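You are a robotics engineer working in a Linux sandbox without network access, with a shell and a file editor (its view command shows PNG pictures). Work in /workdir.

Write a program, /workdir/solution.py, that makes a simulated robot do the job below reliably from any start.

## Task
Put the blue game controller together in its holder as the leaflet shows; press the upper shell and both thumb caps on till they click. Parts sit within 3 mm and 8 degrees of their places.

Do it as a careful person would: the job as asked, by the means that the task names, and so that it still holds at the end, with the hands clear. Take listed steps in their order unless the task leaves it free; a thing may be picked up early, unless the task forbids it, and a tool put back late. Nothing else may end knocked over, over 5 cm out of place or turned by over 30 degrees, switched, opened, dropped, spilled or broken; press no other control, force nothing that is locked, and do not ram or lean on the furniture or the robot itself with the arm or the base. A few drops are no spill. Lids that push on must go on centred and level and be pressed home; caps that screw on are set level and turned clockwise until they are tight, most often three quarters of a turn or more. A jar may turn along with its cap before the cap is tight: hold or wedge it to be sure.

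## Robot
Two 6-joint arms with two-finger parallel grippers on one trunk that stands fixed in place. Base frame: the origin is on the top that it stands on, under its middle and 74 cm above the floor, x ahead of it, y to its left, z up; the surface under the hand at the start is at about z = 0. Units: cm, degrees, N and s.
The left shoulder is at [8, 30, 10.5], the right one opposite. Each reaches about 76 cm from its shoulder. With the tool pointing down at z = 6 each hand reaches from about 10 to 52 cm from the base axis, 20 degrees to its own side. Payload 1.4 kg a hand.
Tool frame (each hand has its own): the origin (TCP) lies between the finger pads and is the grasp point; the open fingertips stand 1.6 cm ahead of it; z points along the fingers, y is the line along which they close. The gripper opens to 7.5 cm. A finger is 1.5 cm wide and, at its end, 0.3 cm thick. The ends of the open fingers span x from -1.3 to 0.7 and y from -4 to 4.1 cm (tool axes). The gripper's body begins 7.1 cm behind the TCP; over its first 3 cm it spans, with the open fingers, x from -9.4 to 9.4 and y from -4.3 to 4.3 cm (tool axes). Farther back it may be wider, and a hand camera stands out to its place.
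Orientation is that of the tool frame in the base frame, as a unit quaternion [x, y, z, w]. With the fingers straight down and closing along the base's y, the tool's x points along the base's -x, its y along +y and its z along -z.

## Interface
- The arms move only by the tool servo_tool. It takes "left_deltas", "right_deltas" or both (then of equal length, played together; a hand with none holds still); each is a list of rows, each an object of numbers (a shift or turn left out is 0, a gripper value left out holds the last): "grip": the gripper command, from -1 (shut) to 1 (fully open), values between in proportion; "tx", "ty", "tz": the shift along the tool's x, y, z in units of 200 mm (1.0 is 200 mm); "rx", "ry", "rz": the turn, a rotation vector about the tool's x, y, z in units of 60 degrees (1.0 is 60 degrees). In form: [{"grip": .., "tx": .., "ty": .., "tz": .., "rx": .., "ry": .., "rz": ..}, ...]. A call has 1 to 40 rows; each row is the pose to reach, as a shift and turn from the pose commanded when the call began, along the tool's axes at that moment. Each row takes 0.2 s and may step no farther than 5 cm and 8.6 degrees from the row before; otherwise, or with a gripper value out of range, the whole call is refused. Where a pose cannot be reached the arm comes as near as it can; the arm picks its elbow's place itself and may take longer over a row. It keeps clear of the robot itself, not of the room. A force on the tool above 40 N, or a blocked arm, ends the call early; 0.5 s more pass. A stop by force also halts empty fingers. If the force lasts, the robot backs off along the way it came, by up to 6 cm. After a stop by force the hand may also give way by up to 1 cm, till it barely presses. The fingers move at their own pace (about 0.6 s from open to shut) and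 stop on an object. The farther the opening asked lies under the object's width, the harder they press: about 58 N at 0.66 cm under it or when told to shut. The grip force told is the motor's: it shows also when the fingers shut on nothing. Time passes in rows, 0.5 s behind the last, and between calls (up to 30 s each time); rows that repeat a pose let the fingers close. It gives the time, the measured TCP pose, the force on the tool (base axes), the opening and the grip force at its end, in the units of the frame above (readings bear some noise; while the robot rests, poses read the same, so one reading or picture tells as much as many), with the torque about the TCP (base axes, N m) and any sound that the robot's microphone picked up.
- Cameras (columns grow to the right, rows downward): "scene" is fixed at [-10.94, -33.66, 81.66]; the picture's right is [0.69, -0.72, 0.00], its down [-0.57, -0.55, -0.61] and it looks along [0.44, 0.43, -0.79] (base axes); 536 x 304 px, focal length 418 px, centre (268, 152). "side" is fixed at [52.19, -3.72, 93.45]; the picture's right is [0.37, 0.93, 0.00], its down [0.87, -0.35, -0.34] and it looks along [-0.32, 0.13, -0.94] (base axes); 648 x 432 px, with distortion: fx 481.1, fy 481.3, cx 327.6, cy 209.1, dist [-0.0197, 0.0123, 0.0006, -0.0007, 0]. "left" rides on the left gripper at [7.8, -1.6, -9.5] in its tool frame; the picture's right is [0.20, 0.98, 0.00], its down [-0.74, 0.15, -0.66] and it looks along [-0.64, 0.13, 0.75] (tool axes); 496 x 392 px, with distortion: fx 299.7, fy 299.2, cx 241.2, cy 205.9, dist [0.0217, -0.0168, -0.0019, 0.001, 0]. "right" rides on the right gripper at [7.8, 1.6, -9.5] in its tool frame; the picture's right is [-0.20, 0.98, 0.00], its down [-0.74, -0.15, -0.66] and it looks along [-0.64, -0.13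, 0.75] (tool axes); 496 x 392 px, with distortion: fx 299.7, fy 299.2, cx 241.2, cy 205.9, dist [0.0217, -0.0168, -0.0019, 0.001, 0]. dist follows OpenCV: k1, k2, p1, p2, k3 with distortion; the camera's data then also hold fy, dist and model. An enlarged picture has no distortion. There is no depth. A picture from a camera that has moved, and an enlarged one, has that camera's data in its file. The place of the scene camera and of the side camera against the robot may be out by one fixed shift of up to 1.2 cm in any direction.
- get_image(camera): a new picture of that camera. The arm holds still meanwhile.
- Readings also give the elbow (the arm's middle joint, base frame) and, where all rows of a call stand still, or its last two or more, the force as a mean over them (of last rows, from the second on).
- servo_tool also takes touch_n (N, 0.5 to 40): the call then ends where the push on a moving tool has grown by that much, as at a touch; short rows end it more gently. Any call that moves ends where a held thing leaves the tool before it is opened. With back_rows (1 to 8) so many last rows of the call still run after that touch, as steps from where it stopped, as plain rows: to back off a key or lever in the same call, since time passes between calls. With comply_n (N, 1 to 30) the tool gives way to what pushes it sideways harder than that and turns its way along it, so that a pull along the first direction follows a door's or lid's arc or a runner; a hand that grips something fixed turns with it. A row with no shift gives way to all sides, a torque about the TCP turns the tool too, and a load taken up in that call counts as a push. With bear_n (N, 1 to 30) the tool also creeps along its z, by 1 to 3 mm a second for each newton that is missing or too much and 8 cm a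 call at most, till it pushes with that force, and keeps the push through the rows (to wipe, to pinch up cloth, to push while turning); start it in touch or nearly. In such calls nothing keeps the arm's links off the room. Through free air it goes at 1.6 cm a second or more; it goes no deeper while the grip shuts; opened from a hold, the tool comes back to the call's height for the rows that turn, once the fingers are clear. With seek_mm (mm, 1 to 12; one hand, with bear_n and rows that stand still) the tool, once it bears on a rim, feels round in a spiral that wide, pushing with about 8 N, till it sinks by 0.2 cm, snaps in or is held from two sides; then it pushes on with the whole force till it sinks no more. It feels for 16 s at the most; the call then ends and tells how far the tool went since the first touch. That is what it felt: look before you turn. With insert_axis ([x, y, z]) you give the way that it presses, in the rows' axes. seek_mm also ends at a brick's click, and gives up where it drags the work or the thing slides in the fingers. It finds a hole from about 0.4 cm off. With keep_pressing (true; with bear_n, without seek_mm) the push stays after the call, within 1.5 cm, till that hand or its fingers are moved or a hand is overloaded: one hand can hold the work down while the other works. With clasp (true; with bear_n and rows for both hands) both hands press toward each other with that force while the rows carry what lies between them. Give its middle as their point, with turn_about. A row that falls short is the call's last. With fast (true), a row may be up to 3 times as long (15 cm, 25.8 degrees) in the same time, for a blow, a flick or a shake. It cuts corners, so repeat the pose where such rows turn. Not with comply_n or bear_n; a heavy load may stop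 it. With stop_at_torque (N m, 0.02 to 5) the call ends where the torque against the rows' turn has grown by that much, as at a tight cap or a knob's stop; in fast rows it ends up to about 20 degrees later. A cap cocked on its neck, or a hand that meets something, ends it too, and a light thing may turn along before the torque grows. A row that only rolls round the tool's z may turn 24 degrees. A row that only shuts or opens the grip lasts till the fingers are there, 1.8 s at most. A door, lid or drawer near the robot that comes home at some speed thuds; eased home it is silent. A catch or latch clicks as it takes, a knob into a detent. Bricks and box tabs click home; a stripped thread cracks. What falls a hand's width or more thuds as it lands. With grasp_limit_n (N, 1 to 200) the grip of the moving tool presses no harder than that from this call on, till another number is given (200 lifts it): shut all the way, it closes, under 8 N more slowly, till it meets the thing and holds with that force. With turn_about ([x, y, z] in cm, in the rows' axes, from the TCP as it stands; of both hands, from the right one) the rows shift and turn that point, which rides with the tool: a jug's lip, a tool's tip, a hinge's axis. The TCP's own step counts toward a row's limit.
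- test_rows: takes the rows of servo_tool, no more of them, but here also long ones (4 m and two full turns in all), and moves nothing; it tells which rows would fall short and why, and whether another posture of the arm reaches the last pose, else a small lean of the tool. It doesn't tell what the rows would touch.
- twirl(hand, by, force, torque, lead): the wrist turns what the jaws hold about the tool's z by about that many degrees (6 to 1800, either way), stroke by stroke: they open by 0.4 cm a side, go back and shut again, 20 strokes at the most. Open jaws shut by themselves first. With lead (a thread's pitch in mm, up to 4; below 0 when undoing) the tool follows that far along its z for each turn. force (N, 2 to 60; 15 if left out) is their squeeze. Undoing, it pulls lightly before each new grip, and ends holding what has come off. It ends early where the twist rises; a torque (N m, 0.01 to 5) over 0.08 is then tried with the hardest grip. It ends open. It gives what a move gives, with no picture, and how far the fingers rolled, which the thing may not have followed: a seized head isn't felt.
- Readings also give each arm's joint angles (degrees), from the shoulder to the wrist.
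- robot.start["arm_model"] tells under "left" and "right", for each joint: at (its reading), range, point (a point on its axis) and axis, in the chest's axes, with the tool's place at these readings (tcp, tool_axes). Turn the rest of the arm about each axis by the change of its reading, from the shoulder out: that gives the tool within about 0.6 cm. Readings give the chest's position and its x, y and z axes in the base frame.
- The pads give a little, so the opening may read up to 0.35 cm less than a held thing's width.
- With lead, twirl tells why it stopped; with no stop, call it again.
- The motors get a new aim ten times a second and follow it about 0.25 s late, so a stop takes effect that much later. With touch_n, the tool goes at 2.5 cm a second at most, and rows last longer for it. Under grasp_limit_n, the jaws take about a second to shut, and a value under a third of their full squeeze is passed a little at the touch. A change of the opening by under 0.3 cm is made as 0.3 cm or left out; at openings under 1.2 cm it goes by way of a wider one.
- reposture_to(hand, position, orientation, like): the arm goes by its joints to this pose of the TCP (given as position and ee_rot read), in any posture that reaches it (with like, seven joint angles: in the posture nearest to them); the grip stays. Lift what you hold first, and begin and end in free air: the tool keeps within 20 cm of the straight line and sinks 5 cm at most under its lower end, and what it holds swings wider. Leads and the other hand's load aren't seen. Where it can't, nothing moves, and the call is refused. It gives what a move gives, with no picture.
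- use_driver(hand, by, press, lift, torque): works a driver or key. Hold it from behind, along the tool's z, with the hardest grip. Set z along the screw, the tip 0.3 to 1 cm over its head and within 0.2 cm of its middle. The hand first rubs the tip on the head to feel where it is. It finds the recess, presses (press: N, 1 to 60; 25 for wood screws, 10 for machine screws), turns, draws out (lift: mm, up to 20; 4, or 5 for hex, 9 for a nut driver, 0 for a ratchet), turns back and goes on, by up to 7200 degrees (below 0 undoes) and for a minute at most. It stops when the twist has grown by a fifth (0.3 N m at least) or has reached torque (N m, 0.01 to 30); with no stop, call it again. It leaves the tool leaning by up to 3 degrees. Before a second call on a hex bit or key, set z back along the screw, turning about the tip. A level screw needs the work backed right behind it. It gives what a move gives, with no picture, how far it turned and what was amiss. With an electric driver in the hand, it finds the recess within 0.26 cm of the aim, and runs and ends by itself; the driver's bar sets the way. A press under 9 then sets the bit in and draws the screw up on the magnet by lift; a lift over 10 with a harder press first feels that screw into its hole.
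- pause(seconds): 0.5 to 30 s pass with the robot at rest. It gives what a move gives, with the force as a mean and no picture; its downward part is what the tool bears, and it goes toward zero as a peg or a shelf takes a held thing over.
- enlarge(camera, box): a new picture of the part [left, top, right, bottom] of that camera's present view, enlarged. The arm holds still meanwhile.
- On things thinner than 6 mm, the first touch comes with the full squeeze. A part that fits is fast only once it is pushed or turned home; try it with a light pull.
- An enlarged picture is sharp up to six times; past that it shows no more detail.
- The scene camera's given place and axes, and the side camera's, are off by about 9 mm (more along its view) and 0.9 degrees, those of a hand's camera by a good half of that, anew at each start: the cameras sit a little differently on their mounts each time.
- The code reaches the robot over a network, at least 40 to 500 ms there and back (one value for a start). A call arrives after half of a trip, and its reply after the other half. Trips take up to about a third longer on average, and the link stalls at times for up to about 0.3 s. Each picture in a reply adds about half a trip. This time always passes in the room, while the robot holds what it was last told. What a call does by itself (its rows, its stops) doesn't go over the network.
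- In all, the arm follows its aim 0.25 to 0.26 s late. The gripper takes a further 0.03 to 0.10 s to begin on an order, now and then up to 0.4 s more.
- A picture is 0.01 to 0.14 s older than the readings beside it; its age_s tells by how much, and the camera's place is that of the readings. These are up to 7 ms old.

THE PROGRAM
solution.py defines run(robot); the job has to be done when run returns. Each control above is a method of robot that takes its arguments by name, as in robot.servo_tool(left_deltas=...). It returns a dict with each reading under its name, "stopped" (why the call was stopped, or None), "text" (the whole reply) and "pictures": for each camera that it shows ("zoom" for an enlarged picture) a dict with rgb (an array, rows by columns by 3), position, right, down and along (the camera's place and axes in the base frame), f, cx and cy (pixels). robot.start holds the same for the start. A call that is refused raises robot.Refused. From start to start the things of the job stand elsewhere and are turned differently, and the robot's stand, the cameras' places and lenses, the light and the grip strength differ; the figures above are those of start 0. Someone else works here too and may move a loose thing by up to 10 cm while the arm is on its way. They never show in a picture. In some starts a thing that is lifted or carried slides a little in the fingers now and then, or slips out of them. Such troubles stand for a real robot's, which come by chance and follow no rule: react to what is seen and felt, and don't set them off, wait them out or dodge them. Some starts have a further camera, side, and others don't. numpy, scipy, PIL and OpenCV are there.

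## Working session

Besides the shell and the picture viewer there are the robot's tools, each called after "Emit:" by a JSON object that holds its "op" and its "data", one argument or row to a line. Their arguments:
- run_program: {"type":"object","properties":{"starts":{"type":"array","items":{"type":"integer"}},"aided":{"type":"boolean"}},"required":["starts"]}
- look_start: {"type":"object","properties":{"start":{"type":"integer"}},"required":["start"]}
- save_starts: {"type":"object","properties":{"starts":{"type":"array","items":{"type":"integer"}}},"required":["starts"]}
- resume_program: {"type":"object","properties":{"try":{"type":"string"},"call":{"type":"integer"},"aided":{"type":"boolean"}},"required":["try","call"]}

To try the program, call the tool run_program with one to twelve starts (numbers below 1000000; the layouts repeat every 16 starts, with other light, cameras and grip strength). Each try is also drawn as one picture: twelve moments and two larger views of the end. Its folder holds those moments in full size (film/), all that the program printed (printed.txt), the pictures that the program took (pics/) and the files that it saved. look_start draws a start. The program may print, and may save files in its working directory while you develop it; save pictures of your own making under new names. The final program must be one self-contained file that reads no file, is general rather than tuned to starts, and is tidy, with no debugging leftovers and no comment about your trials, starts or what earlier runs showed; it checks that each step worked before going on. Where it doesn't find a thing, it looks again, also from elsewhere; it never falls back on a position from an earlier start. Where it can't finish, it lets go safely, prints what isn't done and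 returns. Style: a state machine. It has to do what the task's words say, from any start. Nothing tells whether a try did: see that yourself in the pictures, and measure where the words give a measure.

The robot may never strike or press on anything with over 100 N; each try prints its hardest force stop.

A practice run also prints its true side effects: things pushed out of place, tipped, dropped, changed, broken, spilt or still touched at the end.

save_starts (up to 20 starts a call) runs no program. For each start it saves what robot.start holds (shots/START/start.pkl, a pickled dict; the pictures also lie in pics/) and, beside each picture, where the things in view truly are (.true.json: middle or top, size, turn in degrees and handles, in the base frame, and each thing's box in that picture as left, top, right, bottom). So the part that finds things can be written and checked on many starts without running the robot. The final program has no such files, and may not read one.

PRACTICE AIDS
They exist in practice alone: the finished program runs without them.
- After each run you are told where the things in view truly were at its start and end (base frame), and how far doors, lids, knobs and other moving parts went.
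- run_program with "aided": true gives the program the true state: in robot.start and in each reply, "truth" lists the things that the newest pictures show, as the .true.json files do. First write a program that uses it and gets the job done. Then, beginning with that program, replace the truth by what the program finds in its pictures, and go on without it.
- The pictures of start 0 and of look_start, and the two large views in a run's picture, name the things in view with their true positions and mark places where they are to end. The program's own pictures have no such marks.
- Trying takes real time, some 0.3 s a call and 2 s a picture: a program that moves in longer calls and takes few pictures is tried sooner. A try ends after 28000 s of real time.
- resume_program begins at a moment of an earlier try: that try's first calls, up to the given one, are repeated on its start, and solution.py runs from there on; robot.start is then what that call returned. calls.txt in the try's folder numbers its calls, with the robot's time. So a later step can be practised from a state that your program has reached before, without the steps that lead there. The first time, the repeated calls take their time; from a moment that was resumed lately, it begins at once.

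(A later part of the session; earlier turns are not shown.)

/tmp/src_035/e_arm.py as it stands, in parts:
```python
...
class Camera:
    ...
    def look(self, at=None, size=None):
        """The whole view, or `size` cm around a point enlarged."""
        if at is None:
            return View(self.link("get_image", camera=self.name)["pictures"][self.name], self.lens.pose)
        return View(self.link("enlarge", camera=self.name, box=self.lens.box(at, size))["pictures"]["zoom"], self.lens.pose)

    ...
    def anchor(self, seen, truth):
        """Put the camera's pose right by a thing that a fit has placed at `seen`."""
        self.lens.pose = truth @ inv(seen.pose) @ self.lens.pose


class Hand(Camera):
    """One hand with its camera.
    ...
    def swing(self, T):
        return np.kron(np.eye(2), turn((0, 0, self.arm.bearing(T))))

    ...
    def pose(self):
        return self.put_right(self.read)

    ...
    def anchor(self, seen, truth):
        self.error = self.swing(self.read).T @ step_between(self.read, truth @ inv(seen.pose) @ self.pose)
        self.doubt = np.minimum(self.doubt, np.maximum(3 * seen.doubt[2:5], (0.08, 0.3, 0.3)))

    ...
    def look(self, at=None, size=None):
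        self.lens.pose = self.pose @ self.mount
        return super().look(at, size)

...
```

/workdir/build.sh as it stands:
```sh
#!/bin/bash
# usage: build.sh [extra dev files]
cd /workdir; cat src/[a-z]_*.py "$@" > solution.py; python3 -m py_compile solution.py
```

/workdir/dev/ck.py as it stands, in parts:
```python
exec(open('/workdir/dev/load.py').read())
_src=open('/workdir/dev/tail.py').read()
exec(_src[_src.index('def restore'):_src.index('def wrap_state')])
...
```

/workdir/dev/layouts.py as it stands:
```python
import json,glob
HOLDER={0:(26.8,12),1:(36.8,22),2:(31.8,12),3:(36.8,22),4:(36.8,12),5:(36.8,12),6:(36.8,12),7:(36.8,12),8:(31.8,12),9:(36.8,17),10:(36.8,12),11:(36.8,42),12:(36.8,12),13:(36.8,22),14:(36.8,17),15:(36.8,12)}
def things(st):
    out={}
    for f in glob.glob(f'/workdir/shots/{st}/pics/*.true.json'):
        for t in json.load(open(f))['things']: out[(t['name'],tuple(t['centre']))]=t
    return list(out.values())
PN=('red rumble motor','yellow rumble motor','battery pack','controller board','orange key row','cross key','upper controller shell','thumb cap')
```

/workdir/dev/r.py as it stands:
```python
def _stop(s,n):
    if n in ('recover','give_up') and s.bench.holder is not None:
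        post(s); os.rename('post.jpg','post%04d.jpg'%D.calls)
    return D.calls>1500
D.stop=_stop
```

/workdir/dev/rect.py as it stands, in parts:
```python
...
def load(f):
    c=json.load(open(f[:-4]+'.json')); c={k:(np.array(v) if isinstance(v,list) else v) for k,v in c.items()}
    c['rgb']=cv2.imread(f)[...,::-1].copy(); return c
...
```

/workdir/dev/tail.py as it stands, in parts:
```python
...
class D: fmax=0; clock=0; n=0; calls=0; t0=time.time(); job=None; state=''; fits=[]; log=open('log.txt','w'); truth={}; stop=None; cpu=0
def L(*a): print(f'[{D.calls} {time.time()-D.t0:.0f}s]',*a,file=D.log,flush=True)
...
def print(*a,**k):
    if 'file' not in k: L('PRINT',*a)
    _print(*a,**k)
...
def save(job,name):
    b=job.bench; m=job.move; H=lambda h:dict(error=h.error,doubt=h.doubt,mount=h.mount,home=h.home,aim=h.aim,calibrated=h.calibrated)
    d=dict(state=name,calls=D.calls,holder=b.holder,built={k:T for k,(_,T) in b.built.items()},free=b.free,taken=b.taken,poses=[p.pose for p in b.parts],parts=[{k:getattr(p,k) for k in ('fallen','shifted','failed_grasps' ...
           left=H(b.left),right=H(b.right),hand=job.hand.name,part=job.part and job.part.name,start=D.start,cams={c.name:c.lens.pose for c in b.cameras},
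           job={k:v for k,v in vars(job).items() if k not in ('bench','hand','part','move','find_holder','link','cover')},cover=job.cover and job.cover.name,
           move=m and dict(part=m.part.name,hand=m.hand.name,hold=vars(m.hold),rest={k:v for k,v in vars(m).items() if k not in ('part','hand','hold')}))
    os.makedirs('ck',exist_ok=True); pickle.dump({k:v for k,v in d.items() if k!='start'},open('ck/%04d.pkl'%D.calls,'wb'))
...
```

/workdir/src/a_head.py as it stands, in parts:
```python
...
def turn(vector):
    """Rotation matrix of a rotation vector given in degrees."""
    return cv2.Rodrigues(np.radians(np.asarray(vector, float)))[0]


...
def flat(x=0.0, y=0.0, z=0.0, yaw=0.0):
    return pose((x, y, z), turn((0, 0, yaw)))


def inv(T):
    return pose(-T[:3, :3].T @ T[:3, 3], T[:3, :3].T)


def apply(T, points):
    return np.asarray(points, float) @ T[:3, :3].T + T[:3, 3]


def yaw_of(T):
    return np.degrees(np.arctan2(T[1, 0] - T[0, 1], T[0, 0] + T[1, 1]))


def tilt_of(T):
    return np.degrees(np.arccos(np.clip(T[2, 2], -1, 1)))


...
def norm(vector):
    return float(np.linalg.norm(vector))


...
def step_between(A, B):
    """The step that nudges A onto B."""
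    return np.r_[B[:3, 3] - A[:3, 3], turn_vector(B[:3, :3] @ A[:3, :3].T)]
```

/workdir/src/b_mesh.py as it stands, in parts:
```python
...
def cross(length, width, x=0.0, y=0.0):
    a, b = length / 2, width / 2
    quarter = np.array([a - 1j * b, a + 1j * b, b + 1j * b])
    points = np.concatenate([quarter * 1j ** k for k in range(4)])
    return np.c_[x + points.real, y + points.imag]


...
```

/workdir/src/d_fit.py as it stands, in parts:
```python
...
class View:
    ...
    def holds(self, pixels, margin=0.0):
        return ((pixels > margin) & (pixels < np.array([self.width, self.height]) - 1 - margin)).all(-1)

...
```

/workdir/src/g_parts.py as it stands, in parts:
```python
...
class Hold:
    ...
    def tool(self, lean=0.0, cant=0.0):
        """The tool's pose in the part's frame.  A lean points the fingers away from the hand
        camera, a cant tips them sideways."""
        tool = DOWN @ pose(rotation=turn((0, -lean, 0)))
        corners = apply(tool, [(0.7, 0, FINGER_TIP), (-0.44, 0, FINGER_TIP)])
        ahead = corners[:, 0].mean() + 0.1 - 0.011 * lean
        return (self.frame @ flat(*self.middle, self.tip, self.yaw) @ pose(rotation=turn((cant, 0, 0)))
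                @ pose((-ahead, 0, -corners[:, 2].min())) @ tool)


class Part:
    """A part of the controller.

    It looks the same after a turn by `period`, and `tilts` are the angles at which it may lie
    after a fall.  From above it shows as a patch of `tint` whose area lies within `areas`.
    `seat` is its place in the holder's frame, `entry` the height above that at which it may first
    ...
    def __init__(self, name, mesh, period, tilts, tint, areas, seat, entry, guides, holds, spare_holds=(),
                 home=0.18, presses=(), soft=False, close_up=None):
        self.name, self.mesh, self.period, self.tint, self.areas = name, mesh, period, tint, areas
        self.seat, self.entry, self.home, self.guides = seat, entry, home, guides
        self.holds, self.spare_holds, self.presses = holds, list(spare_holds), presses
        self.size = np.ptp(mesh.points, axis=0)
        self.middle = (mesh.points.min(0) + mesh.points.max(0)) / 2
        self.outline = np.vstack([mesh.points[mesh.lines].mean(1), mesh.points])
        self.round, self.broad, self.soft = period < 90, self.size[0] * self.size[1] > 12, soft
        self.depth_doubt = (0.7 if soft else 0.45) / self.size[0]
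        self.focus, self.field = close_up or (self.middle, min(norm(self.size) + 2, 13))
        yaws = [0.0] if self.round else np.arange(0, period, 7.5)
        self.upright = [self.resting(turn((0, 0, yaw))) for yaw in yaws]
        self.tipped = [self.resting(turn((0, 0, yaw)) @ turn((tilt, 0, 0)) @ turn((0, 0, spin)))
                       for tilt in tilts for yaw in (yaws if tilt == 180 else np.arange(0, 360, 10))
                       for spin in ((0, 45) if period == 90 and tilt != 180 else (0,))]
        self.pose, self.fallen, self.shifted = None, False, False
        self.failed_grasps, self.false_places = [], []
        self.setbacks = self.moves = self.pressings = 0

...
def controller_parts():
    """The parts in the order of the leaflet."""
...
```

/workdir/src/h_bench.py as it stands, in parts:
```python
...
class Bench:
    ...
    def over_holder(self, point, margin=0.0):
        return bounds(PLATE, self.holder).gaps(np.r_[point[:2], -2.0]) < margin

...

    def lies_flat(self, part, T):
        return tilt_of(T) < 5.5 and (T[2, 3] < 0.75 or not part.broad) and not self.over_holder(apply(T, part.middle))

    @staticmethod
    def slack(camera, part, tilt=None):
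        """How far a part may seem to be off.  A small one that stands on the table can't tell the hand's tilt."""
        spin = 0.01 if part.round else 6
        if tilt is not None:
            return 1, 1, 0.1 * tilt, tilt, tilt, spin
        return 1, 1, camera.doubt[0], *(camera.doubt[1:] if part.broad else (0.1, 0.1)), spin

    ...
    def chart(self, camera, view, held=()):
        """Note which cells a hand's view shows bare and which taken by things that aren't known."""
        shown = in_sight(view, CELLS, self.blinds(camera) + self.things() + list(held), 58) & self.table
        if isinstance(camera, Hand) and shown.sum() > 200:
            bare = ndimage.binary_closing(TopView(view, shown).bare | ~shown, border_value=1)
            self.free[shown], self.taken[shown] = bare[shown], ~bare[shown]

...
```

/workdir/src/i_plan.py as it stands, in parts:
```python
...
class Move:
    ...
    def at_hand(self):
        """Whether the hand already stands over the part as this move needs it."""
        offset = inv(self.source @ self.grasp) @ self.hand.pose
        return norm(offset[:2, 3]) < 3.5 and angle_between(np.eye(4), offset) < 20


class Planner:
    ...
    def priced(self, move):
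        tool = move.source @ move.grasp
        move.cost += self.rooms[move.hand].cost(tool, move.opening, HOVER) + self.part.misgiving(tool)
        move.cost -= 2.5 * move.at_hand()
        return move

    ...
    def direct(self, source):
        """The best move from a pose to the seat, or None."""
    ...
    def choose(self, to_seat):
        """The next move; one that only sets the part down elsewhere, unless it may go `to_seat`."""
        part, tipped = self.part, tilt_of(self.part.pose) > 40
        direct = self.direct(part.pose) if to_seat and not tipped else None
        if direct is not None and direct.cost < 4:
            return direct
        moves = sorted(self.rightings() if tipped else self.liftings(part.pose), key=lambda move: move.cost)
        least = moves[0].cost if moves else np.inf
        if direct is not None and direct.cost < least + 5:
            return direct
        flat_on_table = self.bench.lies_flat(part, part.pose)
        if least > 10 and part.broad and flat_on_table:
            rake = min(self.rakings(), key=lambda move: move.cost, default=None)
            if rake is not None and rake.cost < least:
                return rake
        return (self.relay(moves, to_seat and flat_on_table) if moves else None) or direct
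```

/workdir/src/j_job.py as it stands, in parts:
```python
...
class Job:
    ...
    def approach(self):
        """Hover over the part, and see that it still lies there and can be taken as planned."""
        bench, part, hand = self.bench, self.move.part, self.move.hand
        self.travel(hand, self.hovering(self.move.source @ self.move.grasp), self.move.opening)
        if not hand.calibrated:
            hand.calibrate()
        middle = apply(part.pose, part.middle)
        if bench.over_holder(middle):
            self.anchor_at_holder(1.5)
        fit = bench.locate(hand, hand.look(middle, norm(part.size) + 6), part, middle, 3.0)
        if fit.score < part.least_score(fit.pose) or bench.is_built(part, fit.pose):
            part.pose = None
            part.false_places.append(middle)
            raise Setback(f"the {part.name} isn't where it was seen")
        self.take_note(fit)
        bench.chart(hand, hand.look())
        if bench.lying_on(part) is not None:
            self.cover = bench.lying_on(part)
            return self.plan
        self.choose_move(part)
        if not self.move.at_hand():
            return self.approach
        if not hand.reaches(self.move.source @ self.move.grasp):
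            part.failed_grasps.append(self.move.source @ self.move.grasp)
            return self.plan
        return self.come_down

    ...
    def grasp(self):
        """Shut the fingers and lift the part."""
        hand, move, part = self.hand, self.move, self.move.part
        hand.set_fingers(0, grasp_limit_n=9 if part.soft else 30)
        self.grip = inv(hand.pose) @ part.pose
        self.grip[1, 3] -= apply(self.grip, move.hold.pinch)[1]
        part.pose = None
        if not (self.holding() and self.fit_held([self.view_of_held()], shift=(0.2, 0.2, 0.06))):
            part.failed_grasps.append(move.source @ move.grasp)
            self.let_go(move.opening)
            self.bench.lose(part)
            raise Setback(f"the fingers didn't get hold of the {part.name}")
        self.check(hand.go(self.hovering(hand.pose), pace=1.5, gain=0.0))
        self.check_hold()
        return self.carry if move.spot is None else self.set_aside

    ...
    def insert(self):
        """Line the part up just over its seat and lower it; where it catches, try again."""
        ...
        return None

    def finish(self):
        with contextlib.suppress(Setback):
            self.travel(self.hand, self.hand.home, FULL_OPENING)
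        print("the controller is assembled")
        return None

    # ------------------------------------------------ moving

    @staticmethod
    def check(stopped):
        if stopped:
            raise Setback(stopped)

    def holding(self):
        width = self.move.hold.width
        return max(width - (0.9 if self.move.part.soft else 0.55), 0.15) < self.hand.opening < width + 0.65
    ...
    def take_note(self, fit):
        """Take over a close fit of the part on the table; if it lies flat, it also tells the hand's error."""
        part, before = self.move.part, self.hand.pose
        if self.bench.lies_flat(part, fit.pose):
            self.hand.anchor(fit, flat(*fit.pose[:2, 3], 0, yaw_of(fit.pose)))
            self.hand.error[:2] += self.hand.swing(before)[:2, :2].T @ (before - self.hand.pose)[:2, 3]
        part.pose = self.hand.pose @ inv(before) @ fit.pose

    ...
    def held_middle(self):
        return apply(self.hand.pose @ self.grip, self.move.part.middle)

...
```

View /tmp/m.png

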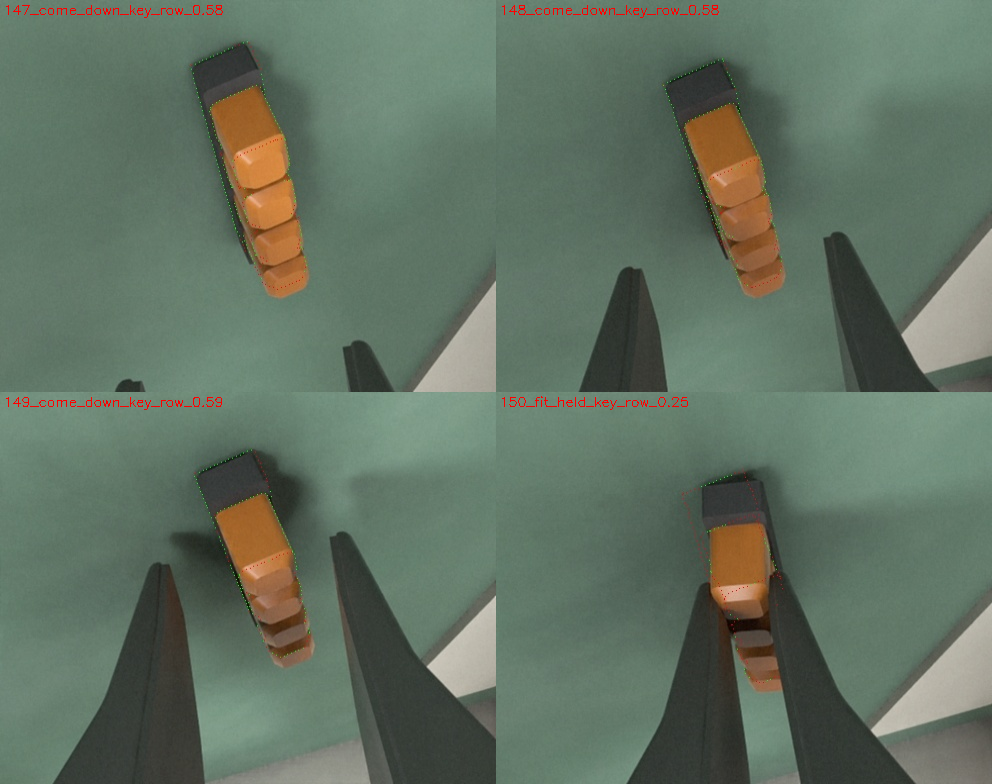

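```bash
cd /workdir && python3 - <<'E'
def sub(p,a,b,n=1):
    s=open(p).read(); assert s.count(a)>=1,(p,a); open(p,'w').write(s.replace(a,b) if n==0 else s.replace(a,b,n))
# pads square the part up
sub('src/g_parts.py','''                @ pose((-ahead, 0, -corners[:, 2].min())) @ tool)
''','''                @ pose((-ahead, 0, -corners[:, 2].min())) @ tool)

    def squared(self, T):
        """What the pads make of a part's pose in the tool's frame when they shut on it."""
        across = (T @ self.tool())[:3, 1]
        pinch = apply(T, self.pinch)
        return pose(pinch * (1, 0, 1), turn(np.degrees(np.cross(across, (0, 1, 0))))) @ pose(-pinch) @ T
''')
sub('src/j_job.py','''        self.grip = inv(hand.pose) @ part.pose
        self.grip[1, 3] -= apply(self.grip, move.hold.pinch)[1]
        part.pose = None
''','''        self.grip = move.hold.squared(inv(hand.pose) @ part.pose)
        part.pose, part.approaches = None, 0
''')
sub('src/g_parts.py','self.setbacks = self.moves = self.pressings = 0','self.setbacks = self.moves = self.approaches = self.pressings = 0')
sub('src/i_plan.py','move.cost -= 2.5 * move.at_hand()','move.cost -= min(1 + 1.5 * self.part.approaches, 8) * move.at_hand()')
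sub('src/i_plan.py','''        if direct is not None and direct.cost < 4:
            return direct
''','')
sub('src/i_plan.py','''        flat_on_table = self.bench.lies_flat(part, part.pose)''','''        flat_on_table = self.bench.lies_flat(part, part.pose, 1.6)''')
sub('src/h_bench.py','''    def lies_flat(self, part, T):
        return tilt_of(T) < 5.5 and (T[2, 3] < 0.75 or not part.broad) and not self.over_holder(apply(T, part.middle))
''','''    def lies_flat(self, part, T, leeway=1.0):
        on_table = T[2, 3] < 0.75 * leeway or not part.broad
        return tilt_of(T) < 5.5 * leeway and on_table and not self.over_holder(apply(T, part.middle))
''')
sub('src/h_bench.py','''can't tell the hand's tilt."""''','''tells little of the hand's tilt."""''')
sub('src/h_bench.py','*(camera.doubt[1:] if part.broad else (0.1, 0.1)), spin','*(camera.doubt[1:] if part.broad else np.maximum(camera.doubt[1:] - 1.2, 0.1)), spin')
sub('src/j_job.py','''        self.take_note(fit)
        bench.chart(hand, hand.look())
''','''        self.take_note(fit)
        astray = (middle - apply(part.pose, part.middle)) * (1, 1, 0)
        if norm(astray) < 2.5 and not bench.over_holder(middle):
            hand.shift(astray / 2)
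            part.pose = pose(astray / 2) @ part.pose
        part.approaches += 1
        bench.chart(hand, hand.look())
''')
sub('src/j_job.py','''        if self.bench.lies_flat(part, fit.pose):
            self.hand.anchor(fit, flat(*fit.pose[:2, 3], 0, yaw_of(fit.pose)))
            self.hand.error[:2] += self.hand.swing(before)[:2, :2].T @ (before - self.hand.pose)[:2, 3]
''','''        if self.bench.lies_flat(part, fit.pose, max(self.hand.doubt[1] / 1.8, 1.0)):
            self.hand.anchor(fit, flat(*fit.pose[:2, 3], 0, yaw_of(fit.pose)))
            self.hand.shift((before - self.hand.pose)[:3, 3] * (1, 1, 0))
''')
sub('src/e_arm.py','''    # ------------------------------------------------ moving
''','''    def shift(self, by):
        """Take the hand to be so far from where it was thought to be."""
        self.error[:3] += self.swing(self.read)[:3, :3].T @ by

    # ------------------------------------------------ moving
''')
sub('dev/tail.py',"'setbacks','moves',","'setbacks','moves','approaches',")
E
cat > /tmp/d.py <<'E'
exec(open('/workdir/dev/load.py').read())
P=controller_parts()
for p in (P[0],P[4],P[6]):
  h=p.holds[0]; g=h.tool(27); T=pose((0.1,0.3,0),turn((4,3,-6)))@inv(g); S=h.squared(T); print(step_between(inv(g),T),step_between(inv(g),S),apply(S,h.pinch))
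E
python3 /tmp/d.py; python3 dev/s1.py 15 12 | cut -c1-200; ./build.sh dev/tail.py dev/r.py
```

```text
[ 0.24 -0.01 -0.06  4.    3.   -6.  ] [ 0.24 -0.   -0.06  0.01  3.   -0.02] [ 0.42 -0.    1.57]
[ 0.23  0.02 -0.06  4.    3.   -6.  ] [ 0.24 -0.   -0.05  0.01  3.   -0.02] [0.42 0.   1.57]
[ 0.03  0.05 -0.17  4.    3.   -6.  ] [ 0.23 -0.   -0.05  0.01  3.   -0.02] [ 0.42 -0.    1.57]
15 left battery cost 23.5 (270, 1.5, [-0.0, -2.5]) open 1.5 tool yaw 10 tilt 36 from [58.7 39.5  0. ] spot None [-8.86 -1.56  0.  ] 0.7s on it: None
15 left board cost 1.3 (180, 1.58, [5, 0]) open 3.2 tool yaw -16 tilt 0 from [37.7 33.9  0. ] spot (array([36.5, 30. ]), -150)  0.7s on it: None
15 right cross key cost 0.0 (90, 2.2, [0.0, 0.0]) open 3.8 tool yaw 51 tilt 0 from [ 18.6 -11.1   0. ] spot (array([19.,  0.]), 0)  0.1s on it: None
15 right upper shell cost 0.5 (180, 5.59, [0.0, 1.8]) open 7.2 tool yaw 90 tilt 0 from [ 39.91 -10.1    0.  ] spot (array([16.41, -5.  ]), -90)  0.8s on it: None
15 right right thumb cap cost 2.3 (90, 2.0, [0.0, 0.0]) open 3.6 tool yaw 27 tilt 27 from [ 51.2 -12.6   0. ] spot (array([24.,  0.]), -30)  1.0s on it: None
12 left battery cost 1.9 (0, 3.02, [0.0, 0.0]) open 4.6 tool yaw 21 tilt 15 from [35.7 36.7  0. ] spot (array([36.5, 30. ]), 0)  0.1s on it: None
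12 left board cost 5.0 (90, 2.4, [0.0, -0.8]) open 4.0 tool yaw -2 tilt 0 from [20.3 24.5  0. ] spot None  0.6s on it: None
12 right key row cost 0.2 (90, 4.39, [0.0, 0.0]) open 6.0 tool yaw 96 tilt 0 from [ 22.2 -12.5   0. ] spot (array([21.5,  0. ]), 0)  0.2s on it: None
12 left cross key cost 0.9 (90, 2.2, [0.0, 0.0]) open 3.8 tool yaw -65 tilt 15 from [45.9  5.8  0. ] spot (array([26.5,  7.5]), -150)  0.3s on it: None
12 right upper shell cost 0.4 (0, 5.59, [0.0, 1.8]) open 7.2 tool yaw 88 tilt 0 from [40.49 -9.4   0.  ] spot (array([19.  ,  2.41]), 0)  1.1s on it: None
12 left right thumb cap cost 4.9 (90, 2.0, [0.0, 0.0]) open 3.6 tool yaw -131 tilt 0 from [49.7 11.4  0. ] spot None  0.7s on it: None
```

```bash
cd /workdir && cat > dev/drop.py <<'E'
# ======== dev only: let a held part fall now and then, to practise the recovery
import zlib
class Drop: rng=None; p=0.3; left=4; spare=()
_play=Hand.play
def play(s,poses,opening=None,gain=1.0,**o):
    job=D.job
    if Drop.rng is None:
        st=job.link.start; Drop.rng=np.random.default_rng(zlib.crc32(st['pictures']['scene']['rgb'].tobytes())+D.calls)
        for k in Drop.spare:
            if pickle.load(open(f'/workdir/shots/{k}/start.pkl','rb'))['left_position']==st['left_position']: Drop.left=0
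    who=sys._getframe(1).f_code.co_name; up=sys._getframe(2).f_code.co_name
    lifting=who=='go' and up=='grasp'; carrying=who=='travel' and up in ('carry','set_aside')
    if job.grip is not None and Drop.left>0 and (lifting or carrying) and Drop.rng.random()<Drop.p*(0.3 if lifting else 0.7):
        Drop.left-=1; n=int(Drop.rng.integers(len(poses)))+1
        _play(s,poses[:n],opening,gain,**o); w=s.opening
        L('  DROP',job.move.part.name,'at',job.held_middle(),'holder frame',apply(inv(job.bench.holder),job.held_middle()))
        _play(s,[poses[n-1]]*3,min(w+1.0,7.5),0.0); _play(s,[poses[n-1]]*3,0,0.0)
        return 'the held thing left the tool'
    return _play(s,poses,opening,gain,**o)
Hand.play=play
E
cat >> dev/r.py <<'E'
if 'Drop' in globals(): Drop.spare=(12,15)
E
./build.sh dev/tail.py dev/drop.py dev/r.py
```

```text
(no output)
```

Emit:
{"op": "run_program", "data": {
  "starts": [12,15,16,17,19,22,25,29],
  "aided": true
}}

```text
start 12: the program ran to its end; ended at 621 s after 628 calls; force stops 0; side effects: none; picture: runs/037_start12/film.png
truly, at the start (base frame, cm): red rumble motor middle [18.1, -6.0, 1.2], turned -178.0 degrees; yellow rumble motor middle [26.5, 13.9, 1.2], turned 137.0 degrees; battery pack middle [35.7, 36.7, 0.6], turned -159.0 degrees; controller board middle [20.3, 24.5, 1.1], turned -92.0 degrees; cross key middle [45.9, 5.8, 0.9], turned 115.0 degrees; orange key row middle [22.2, -12.5, 0.9], turned 6.0 degrees; upper controller shell middle [40.4, -9.4, 1.0], turned 88.0 degrees; thumb cap middle [27.0, -7.3, 0.9], turned -56.0 degrees; thumb cap middle [49.7, 11.4, 0.9], turned -116.0 degrees; small board rest middle [46.5, 31.0, 0.7], turned -90.0 degrees; key switch middle [32.8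, -30.5, 0.8], turned -90.0 degrees; keypad board middle [47.0, -35.0, 2.4], turned -90.0 degrees; key switch middle [33.2, -25.5, 0.8], turned -90.0 degrees; key switch middle [33.2, -35.5, 0.8], turned -90.0 degrees; key switch middle [27.4, -30.5, 0.8], turned -90.0 degrees; key switch middle [27.0, -25.5, 0.8], turned -90.0 degrees
truly, at the end (base frame, cm): red rumble motor middle [34.3, 17.8, 2.1], turned -132.0 degrees; yellow rumble motor middle [34.2, 6.0, 2.1], turned 166.0 degrees; battery pack middle [38.4, 11.9, 1.5], turned 90.0 degrees; controller board middle [38.5, 11.9, 3.2], turned -90.0 degrees; cross key middle [37.7, 11.9, 3.2], turned 180.0 degrees; orange key row middle [39.9, 11.9, 3.2], turned 90.0 degrees; upper controller shell middle [36.7, 11.9, 2.8], turned -90.0 degrees; thumb cap middle [38.5, 6.9, 4.3], turned -85.0 degrees; thumb cap middle [38.5, 16.9, 4.3], turned -12.0 degrees; small board rest middle [46.5, 31.0, 0.7], turned -90.0 degrees; keypad board middle [47.0, -35.0, 2.4], turned -90.0 degrees; key switch middle [32.8, -30.5, 0.8], turned -90.0 degrees; key switch middle [33.2, -25.5, 0.8], turned -90.0 degrees; key switch middle [33.2, -35.5, 0.8], turned -90.0 degrees; key switch middle [27.4, -30.5, 0.8], turned -90.0 degrees; key switch middle [27.0, -25.5, 0.8], turned -90.0 degrees
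yellow motor: the yellow motor isn't where it was seen
the controller is assembled

start 15: the program ran to its end; ended at 882 s after 739 calls; force stops 0; side effects: none; picture: runs/037_start15/film.png
truly, at the start (base frame, cm): red rumble motor middle [25.1, 12.7, 1.2], turned 132.0 degrees; yellow rumble motor middle [25.4, 1.3, 1.2], turned -96.0 degrees; battery pack middle [58.7, 39.5, 0.6], turned 100.0 degrees; controller board middle [37.7, 33.9, 1.1], turned 164.0 degrees; cross key middle [18.6, -11.1, 0.9], turned -39.0 degrees; orange key row middle [15.0, 2.5, 0.9], turned -106.0 degrees; upper controller shell middle [40.0, -10.1, 1.0], turned -90.0 degrees; thumb cap middle [20.3, 5.7, 0.9], turned -108.0 degrees; thumb cap middle [51.2, -12.6, 0.9], turned 27.0 degrees; small board rest middle [46.5, 31.0, 0.7], turned -90.0 degrees; key switch middle [32.8, -30.5, 0.8], turned -90.0 degrees; key switch middle [33.2, -25.5, 0.8], turned -90.0 degrees; keypad board middle [47.0, -35.0, 2.4], turned -90.0 degrees; key switch middle [33.2, -35.5, 0.8], turned -90.0 degrees; long board rest middle [47.0, -35.0, 0.7], turned -90.0 degrees; key switch middle [27.4, -30.5, 0.8], turned -90.0 degrees
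truly, at the end (base frame, cm): controller board middle [38.6, 11.9, 3.2], turned -90.0 degrees; cross key middle [37.8, 11.9, 3.2], turned 90.0 degrees; orange key row middle [40.0, 11.9, 3.2], turned -89.0 degrees; upper controller shell middle [36.8, 12.0, 2.8], turned -90.0 degrees; thumb cap middle [38.5, 16.9, 4.3], turned -78.0 degrees; thumb cap middle [38.6, 6.9, 4.3], turned -153.0 degrees; small board rest middle [46.5, 31.0, 0.7], turned -90.0 degrees; keypad board middle [47.0, -35.0, 2.4], turned -90.0 degrees; key switch middle [32.8, -30.5, 0.8], turned -90.0 degrees; key switch middle [33.2, -25.5, 0.8], turned -90.0 degrees; long board rest middle [47.0, -35.0, 0.7], turned -90.0 degrees; key switch middle [33.2, -35.5, 0.8], turned -90.0 degrees; key switch middle [27.4, -30.5, 0.8], turned -90.0 degrees; key switch middle [27.0, -25.5, 0.8], turned -90.0 degrees; key switch middle [27.0, -35.5, 0.8], turned -90.0 degrees; lower controller shell middle [36.8, 12.0, 1.7], turned -90.0 degrees
the controller is assembled

start 16: the program ran to its end; ended at 910 s after 854 calls; force stops 0; side effects: none; picture: runs/037_start16/film.png
truly, at the start (base frame, cm): red rumble motor middle [34.8, 17.3, 1.2], turned -2.0 degrees; yellow rumble motor middle [11.7, 13.7, 1.2], turned -55.0 degrees; battery pack middle [35.9, 5.2, 0.6], turned -165.0 degrees; controller board middle [26.3, 35.8, 1.1], turned -5.0 degrees; cross key middle [44.2, -16.1, 0.9], turned -142.0 degrees; orange key row middle [17.3, 4.2, 0.9], turned 3.0 degrees; upper controller shell middle [23.8, -11.8, 1.0], turned -80.0 degrees; thumb cap middle [39.9, 20.4, 0.9], turned -136.0 degrees; thumb cap middle [30.4, 24.6, 0.9], turned -95.0 degrees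; small board rest middle [36.5, 31.0, 0.7], turned -90.0 degrees; keypad board middle [37.0, -35.0, 2.4], turned -90.0 degrees; key switch middle [22.8, -30.5, 0.8], turned -90.0 degrees; key switch middle [23.2, -25.5, 0.8], turned -90.0 degrees; key switch middle [23.2, -35.5, 0.8], turned -90.0 degrees; leaflet middle [53.6, 12.0, 13.3], turned -90.0 degrees; lower controller shell middle [26.8, 12.0, 1.7], turned -90.0 degrees
truly, at the end (base frame, cm): red rumble motor middle [24.3, 17.9, 2.1], turned 24.0 degrees; yellow rumble motor middle [24.2, 6.1, 2.1], turned -71.0 degrees; controller board middle [28.5, 12.0, 3.2], turned -91.0 degrees; cross key middle [27.7, 12.0, 3.2], turned -91.0 degrees; orange key row middle [30.0, 12.0, 3.2], turned -91.0 degrees; upper controller shell middle [26.8, 12.0, 2.8], turned -90.0 degrees; thumb cap middle [28.4, 7.0, 4.3], turned -46.0 degrees; thumb cap middle [28.6, 17.0, 4.3], turned -177.0 degrees; small board rest middle [36.5, 31.0, 0.7], turned -90.0 degrees; keypad board middle [36.7, -35.3, 2.4], turned -87.0 degrees; long board rest middle [37.0, -35.0, 0.7], turned -90.0 degrees; key switch middle [23.2, -25.5, 0.8], turned -90.0 degrees; leaflet middle [53.6, 12.0, 13.3], turned -90.0 degrees; lower controller shell middle [26.8, 12.0, 1.7], turned -90.0 degrees; key switch middle [17.4, -30.5, 0.8], turned -90.0 degrees; leaflet middle [53.6, -50.0, 13.3], turned -90.0 degrees
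battery: the held thing left the tool
battery: slipped out of the fingers
board: the held thing left the tool
board: slipped out of the fingers
cross key: the held thing left the tool
cross key: slipped out of the fingers
cross key: the held thing left the tool
cross key: slipped out of the fingers
cross key: no way to fetch the cross key
cross key: no way to fetch the cross key
upper shell: the upper shell isn't where it was seen
the controller is assembled

start 17: the program ran to its end; ended at 1070 s after 832 calls; force stops 0; side effects: none; picture: runs/037_start17/film.png
truly, at the start (base frame, cm): red rumble motor middle [28.3, 14.8, 1.2], turned -44.0 degrees; yellow rumble motor middle [32.1, 48.1, 1.2], turned 52.0 degrees; battery pack middle [23.5, 31.6, 0.6], turned -59.0 degrees; controller board middle [23.1, 46.5, 1.1], turned 66.0 degrees; cross key middle [39.4, 4.2, 0.9], turned -119.0 degrees; orange key row middle [27.8, -6.2, 0.9], turned 145.0 degrees; upper controller shell middle [19.5, 6.9, 1.0], turned -86.0 degrees; thumb cap middle [45.1, 13.2, 0.9], turned -7.0 degrees; thumb cap middle [48.4, 20.9, 0.9], turned -16.0 degrees; keypad board middle [47.0, -25.0, 2.4], turned -90.0 degrees; lower controller shell middle [36.8, 22.0, 1.7], turned -90.0 degrees; key switch middle [33.2, -25.5, 0.8], turned -90.0 degrees; long board rest middle [47.0, -25.0, 0.7], turned -90.0 degrees; keypad case middle [36.2, -40.0, 1.0], turned -90.0 degrees; key switch middle [32.8, -20.5, 0.8], turned -90.0 degrees; small board rest middle [46.5, 41.0, 0.7], turned -90.0 degrees
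truly, at the end (base frame, cm): controller board middle [38.5, 22.1, 3.2], turned -89.0 degrees; cross key middle [37.7, 22.1, 3.2], turned 1.0 degrees; orange key row middle [40.0, 22.1, 3.2], turned -89.0 degrees; upper controller shell middle [36.8, 22.1, 2.8], turned -90.0 degrees; thumb cap middle [38.4, 27.1, 4.3], turned 126.0 degrees; thumb cap middle [44.9, 21.8, 0.9], turned 168.0 degrees; key switch middle [32.8, -20.5, 0.8], turned -90.0 degrees; key switch middle [27.4, -20.5, 0.8], turned -90.0 degrees; key switch middle [33.2, -25.5, 0.8], turned -90.0 degrees; key switch middle [33.2, -15.5, 0.8], turned -90.0 degrees; key switch middle [27.0, -25.5, 0.8], turned -90.0 degrees; key switch middle [27.0, -15.5, 0.8], turned -90.0 degrees; lower controller shell middle [36.8, 22.1, 1.7], turned -90.0 degrees; small board rest middle [46.5, 41.0, 0.7], turned -90.0 degrees; keypad board middle [47.0, -25.0, 2.4], turned -90.0 degrees; long board rest middle [47.0, -25.0, 0.7], turned -90.0 degrees
upper shell: the held thing left the tool
upper shell: slipped out of the fingers
right thumb cap: the held thing left the tool
right thumb cap: slipped out of the fingers
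right thumb cap: the right thumb cap isn't where it was seen
right thumb cap: the right thumb cap isn't where it was seen
right thumb cap: the right thumb cap isn't where it was seen
right thumb cap: no way to fetch the right thumb cap
right thumb cap: the right thumb cap isn't where it was seen
right thumb cap: no way to fetch the right thumb cap
right thumb cap: the right thumb cap isn't where it was seen
right thumb cap: the right thumb cap isn't where it was seen
right thumb cap: the right thumb cap isn't where it was seen
right thumb cap: the right thumb cap isn't where it was seen
right thumb cap: the right thumb cap isn't where it was seen
right thumb cap: the right thumb cap isn't where it was seen
not done: right thumb cap

start 19: the program ran to its end; ended at 581 s after 616 calls; force stops 0; side effects: none; picture: runs/037_start19/film.png
truly, at the start (base frame, cm): red rumble motor middle [44.0, 24.4, 1.2], turned -179.0 degrees; yellow rumble motor middle [19.0, 31.0, 1.2], turned -131.0 degrees; battery pack middle [22.8, 37.6, 0.6], turned 142.0 degrees; controller board middle [38.4, 38.6, 1.1], turned -171.0 degrees; cross key middle [32.4, 9.0, 0.9], turned -158.0 degrees; orange key row middle [28.2, 29.0, 0.9], turned 64.0 degrees; upper controller shell middle [36.0, -5.1, 1.0], turned 149.0 degrees; thumb cap middle [22.6, 13.1, 0.9], turned 42.0 degrees; thumb cap middle [22.4, 21.5, 0.9], turned -176.0 degrees; lower controller shell middle [36.8, 22.0, 1.7], turned -90.0 degrees; small board rest middle [45.5, 34.5, 0.7], turned -101.0 degrees; keypad board middle [47.0, -25.0, 2.4], turned -90.0 degrees; key switch middle [33.2, -25.5, 0.8], turned -90.0 degrees; long board rest middle [47.0, -25.0, 0.7], turned -90.0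 degrees; keypad case middle [36.2, -40.0, 1.0], turned -90.0 degrees; key switch middle [32.8, -20.5, 0.8], turned -90.0 degrees
truly, at the end (base frame, cm): red rumble motor middle [34.4, 27.9, 2.1], turned -135.0 degrees; controller board middle [38.5, 21.9, 3.2], turned -91.0 degrees; cross key middle [37.6, 21.9, 3.2], turned -91.0 degrees; orange key row middle [39.9, 21.9, 3.2], turned 89.0 degrees; upper controller shell middle [36.7, 22.0, 2.8], turned -90.0 degrees; thumb cap middle [38.5, 26.9, 4.3], turned 86.0 degrees; thumb cap middle [38.4, 16.9, 4.3], turned 167.0 degrees; small board rest middle [45.5, 34.5, 0.7], turned -101.0 degrees; lower controller shell middle [36.7, 22.0, 1.7], turned -90.0 degrees; keypad board middle [47.0, -25.0, 2.4], turned -90.0 degrees; key switch middle [33.2, -25.5, 0.8], turned -90.0 degrees; long board rest middle [47.0, -25.0, 0.7], turned -90.0 degrees; keypad case middle [36.2, -40.0, 1.0], turned -90.0 degrees; key switch middle [32.8, -20.5, 0.8], turned -90.0 degrees; key switch middle [27.0, -25.5, 0.8], turned -90.0 degrees; keypad cover middle [27.0, -40.0, 0.6], turned -90.0 degrees
board: the held thing left the tool
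board: slipped out of the fingers
upper shell: the held thing left the tool
upper shell: slipped out of the fingers
upper shell: the held thing left the tool
upper shell: the held thing left the tool
upper shell: slipped out of the fingers
the controller is assembled

start 22: the program ran to its end; ended at 881 s after 801 calls; force stops 0; side effects: none; picture: runs/037_start22/film.png
truly, at the start (base frame, cm): red rumble motor middle [42.4, -2.8, 1.2], turned 23.0 degrees; yellow rumble motor middle [18.1, 19.4, 1.2], turned 71.0 degrees; battery pack middle [36.7, 25.6, 0.6], turned 65.0 degrees; controller board middle [21.2, 9.1, 1.1], turned 73.0 degrees; cross key middle [13.9, 7.4, 0.9], turned 14.0 degrees; orange key row middle [29.2, -12.9, 0.9], turned 34.0 degrees; upper controller shell middle [40.5, -13.9, 1.0], turned -94.0 degrees; thumb cap middle [27.0, -2.1, 0.9], turned 95.0 degrees; thumb cap middle [49.0, 16.3, 0.9], turned -34.0 degrees; small board rest middle [46.5, 31.0, 0.7], turned -90.0 degrees; key switch middle [32.8, -30.5, 0.8], turned -90.0 degrees; key switch middle [33.2, -25.5, 0.8], turned -90.0 degrees; keypad board middle [47.0, -35.0, 2.4], turned -90.0 degrees; key switch middle [33.2, -35.5, 0.8], turned -90.0 degrees; long board rest middle [47.0, -35.0, 0.7], turned -90.0 degrees; key switch middle [27.4, -30.5, 0.8], turned -90.0 degrees
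truly, at the end (base frame, cm): controller board middle [38.4, 12.0, 3.2], turned -90.0 degrees; cross key middle [37.6, 12.0, 3.2], turned 90.0 degrees; orange key row middle [39.8, 12.0, 3.2], turned 90.0 degrees; upper controller shell middle [36.7, 12.0, 2.8], turned -90.0 degrees; thumb cap middle [29.5, -3.1, 0.8], turned -4.0 degrees; thumb cap middle [38.4, 17.0, 4.3], turned 55.0 degrees; small board rest middle [46.5, 31.0, 0.7], turned -90.0 degrees; key switch middle [27.0, -25.5, 0.8], turned -90.0 degrees; lower controller shell middle [36.7, 12.0, 1.7], turned -90.0 degrees; key switch middle [33.2, -25.5, 0.8], turned -90.0 degrees; thumb cap rest middle [49.0, -5.0, 0.7], turned -90.0 degrees; key switch middle [27.4, -30.5, 0.8], turned -90.0 degrees; key switch middle [32.8, -30.5, 0.8], turned -90.0 degrees; key switch middle [27.0, -35.5, 0.8], turned -90.0 degrees; key switch middle [33.2, -35.5, 0.8], turned -90.0 degrees; leaflet middle [62.9, 9.7, 13.3], turned -89.0 degrees
yellow motor: the yellow motor isn't where it was seen
yellow motor: the held thing left the tool
yellow motor: slipped out of the fingers
battery: the held thing left the tool
battery: slipped out of the fingers
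right thumb cap: not found
right thumb cap: no way to fetch the right thumb cap
right thumb cap: no way to fetch the right thumb cap
right thumb cap: no way to fetch the right thumb cap
right thumb cap: no way to fetch the right thumb cap
right thumb cap: no way to fetch the right thumb cap
right thumb cap: no way to fetch the right thumb cap
right thumb cap: no way to fetch the right thumb cap
right thumb cap: no way to fetch the right thumb cap
right thumb cap: no way to fetch the right thumb cap
not done: right thumb cap

start 25: the program ran to its end; ended at 900 s after 634 calls; force stops 0; side effects: none; picture: runs/037_start25/film.png
truly, at the start (base frame, cm): red rumble motor middle [38.8, 36.4, 1.2], turned 155.0 degrees; yellow rumble motor middle [49.4, 15.3, 1.2], turned -8.0 degrees; battery pack middle [46.4, 25.4, 0.6], turned 115.0 degrees; controller board middle [20.9, 25.8, 1.1], turned -4.0 degrees; cross key middle [38.9, 29.6, 0.9], turned -44.0 degrees; orange key row middle [11.5, 5.1, 0.9], turned 11.0 degrees; upper controller shell middle [34.2, -4.0, 1.0], turned 31.0 degrees; thumb cap middle [46.9, -11.2, 0.9], turned 75.0 degrees; thumb cap middle [24.7, 18.3, 0.9], turned -88.0 degrees; keypad board middle [47.0, -30.0, 2.4], turned -90.0 degrees; key switch middle [33.2, -30.5, 0.8], turned -90.0 degrees; key switch middle [32.8, -25.5, 0.8], turned -90.0 degrees; small board rest middle [46.5, 36.0, 0.7], turned -90.0 degrees; key switch middle [33.2, -20.5, 0.8], turned -90.0 degrees; lower controller shell middle [36.8, 17.0, 1.7], turned -90.0 degrees; key switch middle [27.0, -30.5, 0.8], turned -90.0 degrees
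truly, at the end (base frame, cm): red rumble motor middle [34.2, 22.9, 2.1], turned 154.0 degrees; yellow rumble motor middle [34.2, 11.0, 2.1], turned 82.0 degrees; controller board middle [38.4, 16.9, 3.2], turned -91.0 degrees; cross key middle [37.6, 16.9, 3.2], turned -1.0 degrees; orange key row middle [39.9, 16.9, 3.2], turned 89.0 degrees; upper controller shell middle [36.7, 16.9, 2.8], turned -90.0 degrees; thumb cap middle [38.4, 11.9, 4.3], turned 165.0 degrees; thumb cap middle [38.5, 21.9, 4.3], turned -60.0 degrees; keypad board middle [47.0, -30.0, 2.4], turned -90.0 degrees; key switch middle [33.2, -30.5, 0.8], turned -90.0 degrees; long board rest middle [47.0, -30.0, 0.7], turned -90.0 degrees; key switch middle [32.8, -25.5, 0.8], turned -90.0 degrees; small board rest middle [46.5, 36.0, 0.7], turned -90.0 degrees; key switch middle [33.2, -20.5, 0.8], turned -90.0 degrees; lower controller shell middle [36.7, 16.9, 1.7], turned -90.0 degrees; key switch middle [27.0, -30.5, 0.8], turned -90.0 degrees
battery: the held thing left the tool
battery: slipped out of the fingers
board: the board isn't where it was seen
cross key: the held thing left the tool
cross key: slipped out of the fingers
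the controller is assembled

start 29: the program ran to its end; ended at 691 s after 688 calls; force stops 0; side effects: none; picture: runs/037_start29/film.png
truly, at the start (base frame, cm): red rumble motor middle [28.4, 47.9, 1.2], turned 146.0 degrees; yellow rumble motor middle [16.1, 45.5, 1.2], turned 161.0 degrees; battery pack middle [16.8, 38.8, 0.6], turned -160.0 degrees; controller board middle [33.9, 35.9, 1.1], turned -171.0 degrees; cross key middle [27.1, 14.1, 0.9], turned 20.0 degrees; orange key row middle [24.8, 24.4, 0.9], turned 169.0 degrees; upper controller shell middle [30.1, -0.5, 1.0], turned -117.0 degrees; thumb cap middle [16.7, 17.0, 0.9], turned -53.0 degrees; thumb cap middle [26.2, 19.6, 0.9], turned -64.0 degrees; keypad board middle [47.0, -25.0, 2.4], turned -90.0 degrees; lower controller shell middle [36.8, 22.0, 1.7], turned -90.0 degrees; key switch middle [33.2, -25.5, 0.8], turned -90.0 degrees; long board rest middle [47.0, -25.0, 0.7], turned -90.0 degrees; keypad case middle [36.2, -40.0, 1.0], turned -90.0 degrees; key switch middle [32.8, -20.5, 0.8], turned -90.0 degrees; small board rest middle [46.5, 41.0, 0.7], turned -90.0 degrees
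truly, at the end (base frame, cm): controller board middle [38.5, 22.0, 3.2], turned -91.0 degrees; cross key middle [37.7, 21.9, 3.2], turned 89.0 degrees; orange key row middle [39.9, 22.0, 3.2], turned 89.0 degrees; upper controller shell middle [36.7, 22.0, 2.8], turned -90.0 degrees; thumb cap middle [38.5, 27.0, 4.3], turned -23.0 degrees; thumb cap middle [38.4, 17.0, 4.3], turned -9.0 degrees; keypad board middle [47.0, -25.0, 2.4], turned -90.0 degrees; key switch middle [33.2, -25.5, 0.8], turned -90.0 degrees; lower controller shell middle [36.7, 22.0, 1.7], turned -90.0 degrees; long board rest middle [47.0, -25.0, 0.7], turned -90.0 degrees; keypad case middle [36.2, -40.0, 1.0], turned -90.0 degrees; key switch middle [32.8, -20.5, 0.8], turned -90.0 degrees; key switch middle [27.0, -25.5, 0.8], turned -90.0 degrees; small board rest middle [46.5, 41.0, 0.7], turned -90.0 degrees; keypad cover middle [27.0, -40.0, 0.6], turned -90.0 degrees; leaflet middle [62.3, 19.9, 13.3], turned -89.0 degrees
yellow motor: the held thing left the tool
yellow motor: slipped out of the fingers
yellow motor: the held thing left the tool
yellow motor: slipped out of the fingers
yellow motor: the held thing left the tool
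yellow motor: slipped out of the fingers
left thumb cap: the held thing left the tool
left thumb cap: slipped out of the fingers
right thumb cap: no way to fetch the right thumb cap
the controller is assembled
```

```bash
cd /workdir; python3 - <<'E'
import sys; sys.path.insert(0,'dev')
from layouts import *
for st in range(16): print(st,HOLDER[st],[(t['centre'],t['yaw'],t['size']) for t in things(st) if t['name']=='leaflet'])
E
ls runs/037_start22 | head -30; grep -n "STOP\|SAYS" runs/037_start{16,22,29}/log.txt | cut -c1-200 | head -30
```

```text
0 (26.8, 12) [([53.6, 12.0, 13.3], -90.0, [42.0, 19.3, 26.5])]
1 (36.8, 22) []
2 (31.8, 12) []
3 (36.8, 22) []
4 (36.8, 12) []
5 (36.8, 12) []
6 (36.8, 12) []
7 (36.8, 12) []
8 (31.8, 12) []
9 (36.8, 17) []
10 (36.8, 12) []
11 (36.8, 42) [([63.6, -20.0, 13.3], -90.0, [42.0, 19.3, 26.5])]
12 (36.8, 12) []
13 (36.8, 22) []
14 (36.8, 17) []
15 (36.8, 12) []
calls.txt
ck
f
film
film.png
log.txt
pics
post0113.jpg
post0142.jpg
post0227.jpg
post0717.jpg
post0735.jpg
post0745.jpg
post0753.jpg
post0761.jpg
post0769.jpg
post0777.jpg
post0785.jpg
post0793.jpg
post0801.jpg
printed.txt
solution.py
start.pkl
runs/037_start16/log.txt:375:[479 674s]   SAYS ["right hand out of reach, approached as far as the arm can: row 19 (row 19: the arm would meet the robot's body; short by 0.4 cm and 7.0 degrees)"]
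runs/037_start16/log.txt:376:[480 675s]   SAYS ["right hand out of reach, approached as far as the arm can: row 1 (row 1: the arm would meet the robot's body; short by 0.4 cm and 7.0 degrees)"]
runs/037_start16/log.txt:399:[522 731s]   SAYS ['the left forearm leant on something, up to 9 N']
runs/037_start16/log.txt:400:[523 732s]   SAYS ['the left forearm leant on something, up to 19 N']
runs/037_start16/log.txt:403:[524 732s]   STOP stopped in row 2 (left hand): the arm was blocked (forearm on something outside); the commanded pose is now the measured one
runs/037_start16/log.txt:404:[524 732s]   SAYS ['the left forearm leant on something, up to 34 N', 'stopped in row 2 (left hand): the arm was blocked (forearm on something outside); the commanded pose
runs/037_start16/log.txt:413:[538 763s]   SAYS ['the left forearm leant on something, up to 8 N']
runs/037_start16/log.txt:416:[539 763s]   SAYS ['the left forearm leant on something, up to 11 N']
runs/037_start16/log.txt:420:[542 778s]   SAYS ['the left forearm leant on something, up to 7 N']
runs/037_start16/log.txt:543:[732 1030s]   SAYS ['heard: snap']
runs/037_start16/log.txt:587:[790 1107s]   SAYS ['heard: snap']
runs/037_start16/log.txt:633:[847 1181s]   SAYS ['heard: snap']
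runs/037_start22/log.txt:427:[571 818s]   SAYS ['heard: snap']
runs/037_start22/log.txt:471:[629 910s]   SAYS ['heard: snap']
runs/037_start29/log.txt:388:[468 678s]   SAYS ['heard: snap']
runs/037_start29/log.txt:459:[555 802s]   SAYS ['heard: snap']
runs/037_start29/log.txt:559:[681 1052s]   SAYS ['heard: snap']
```

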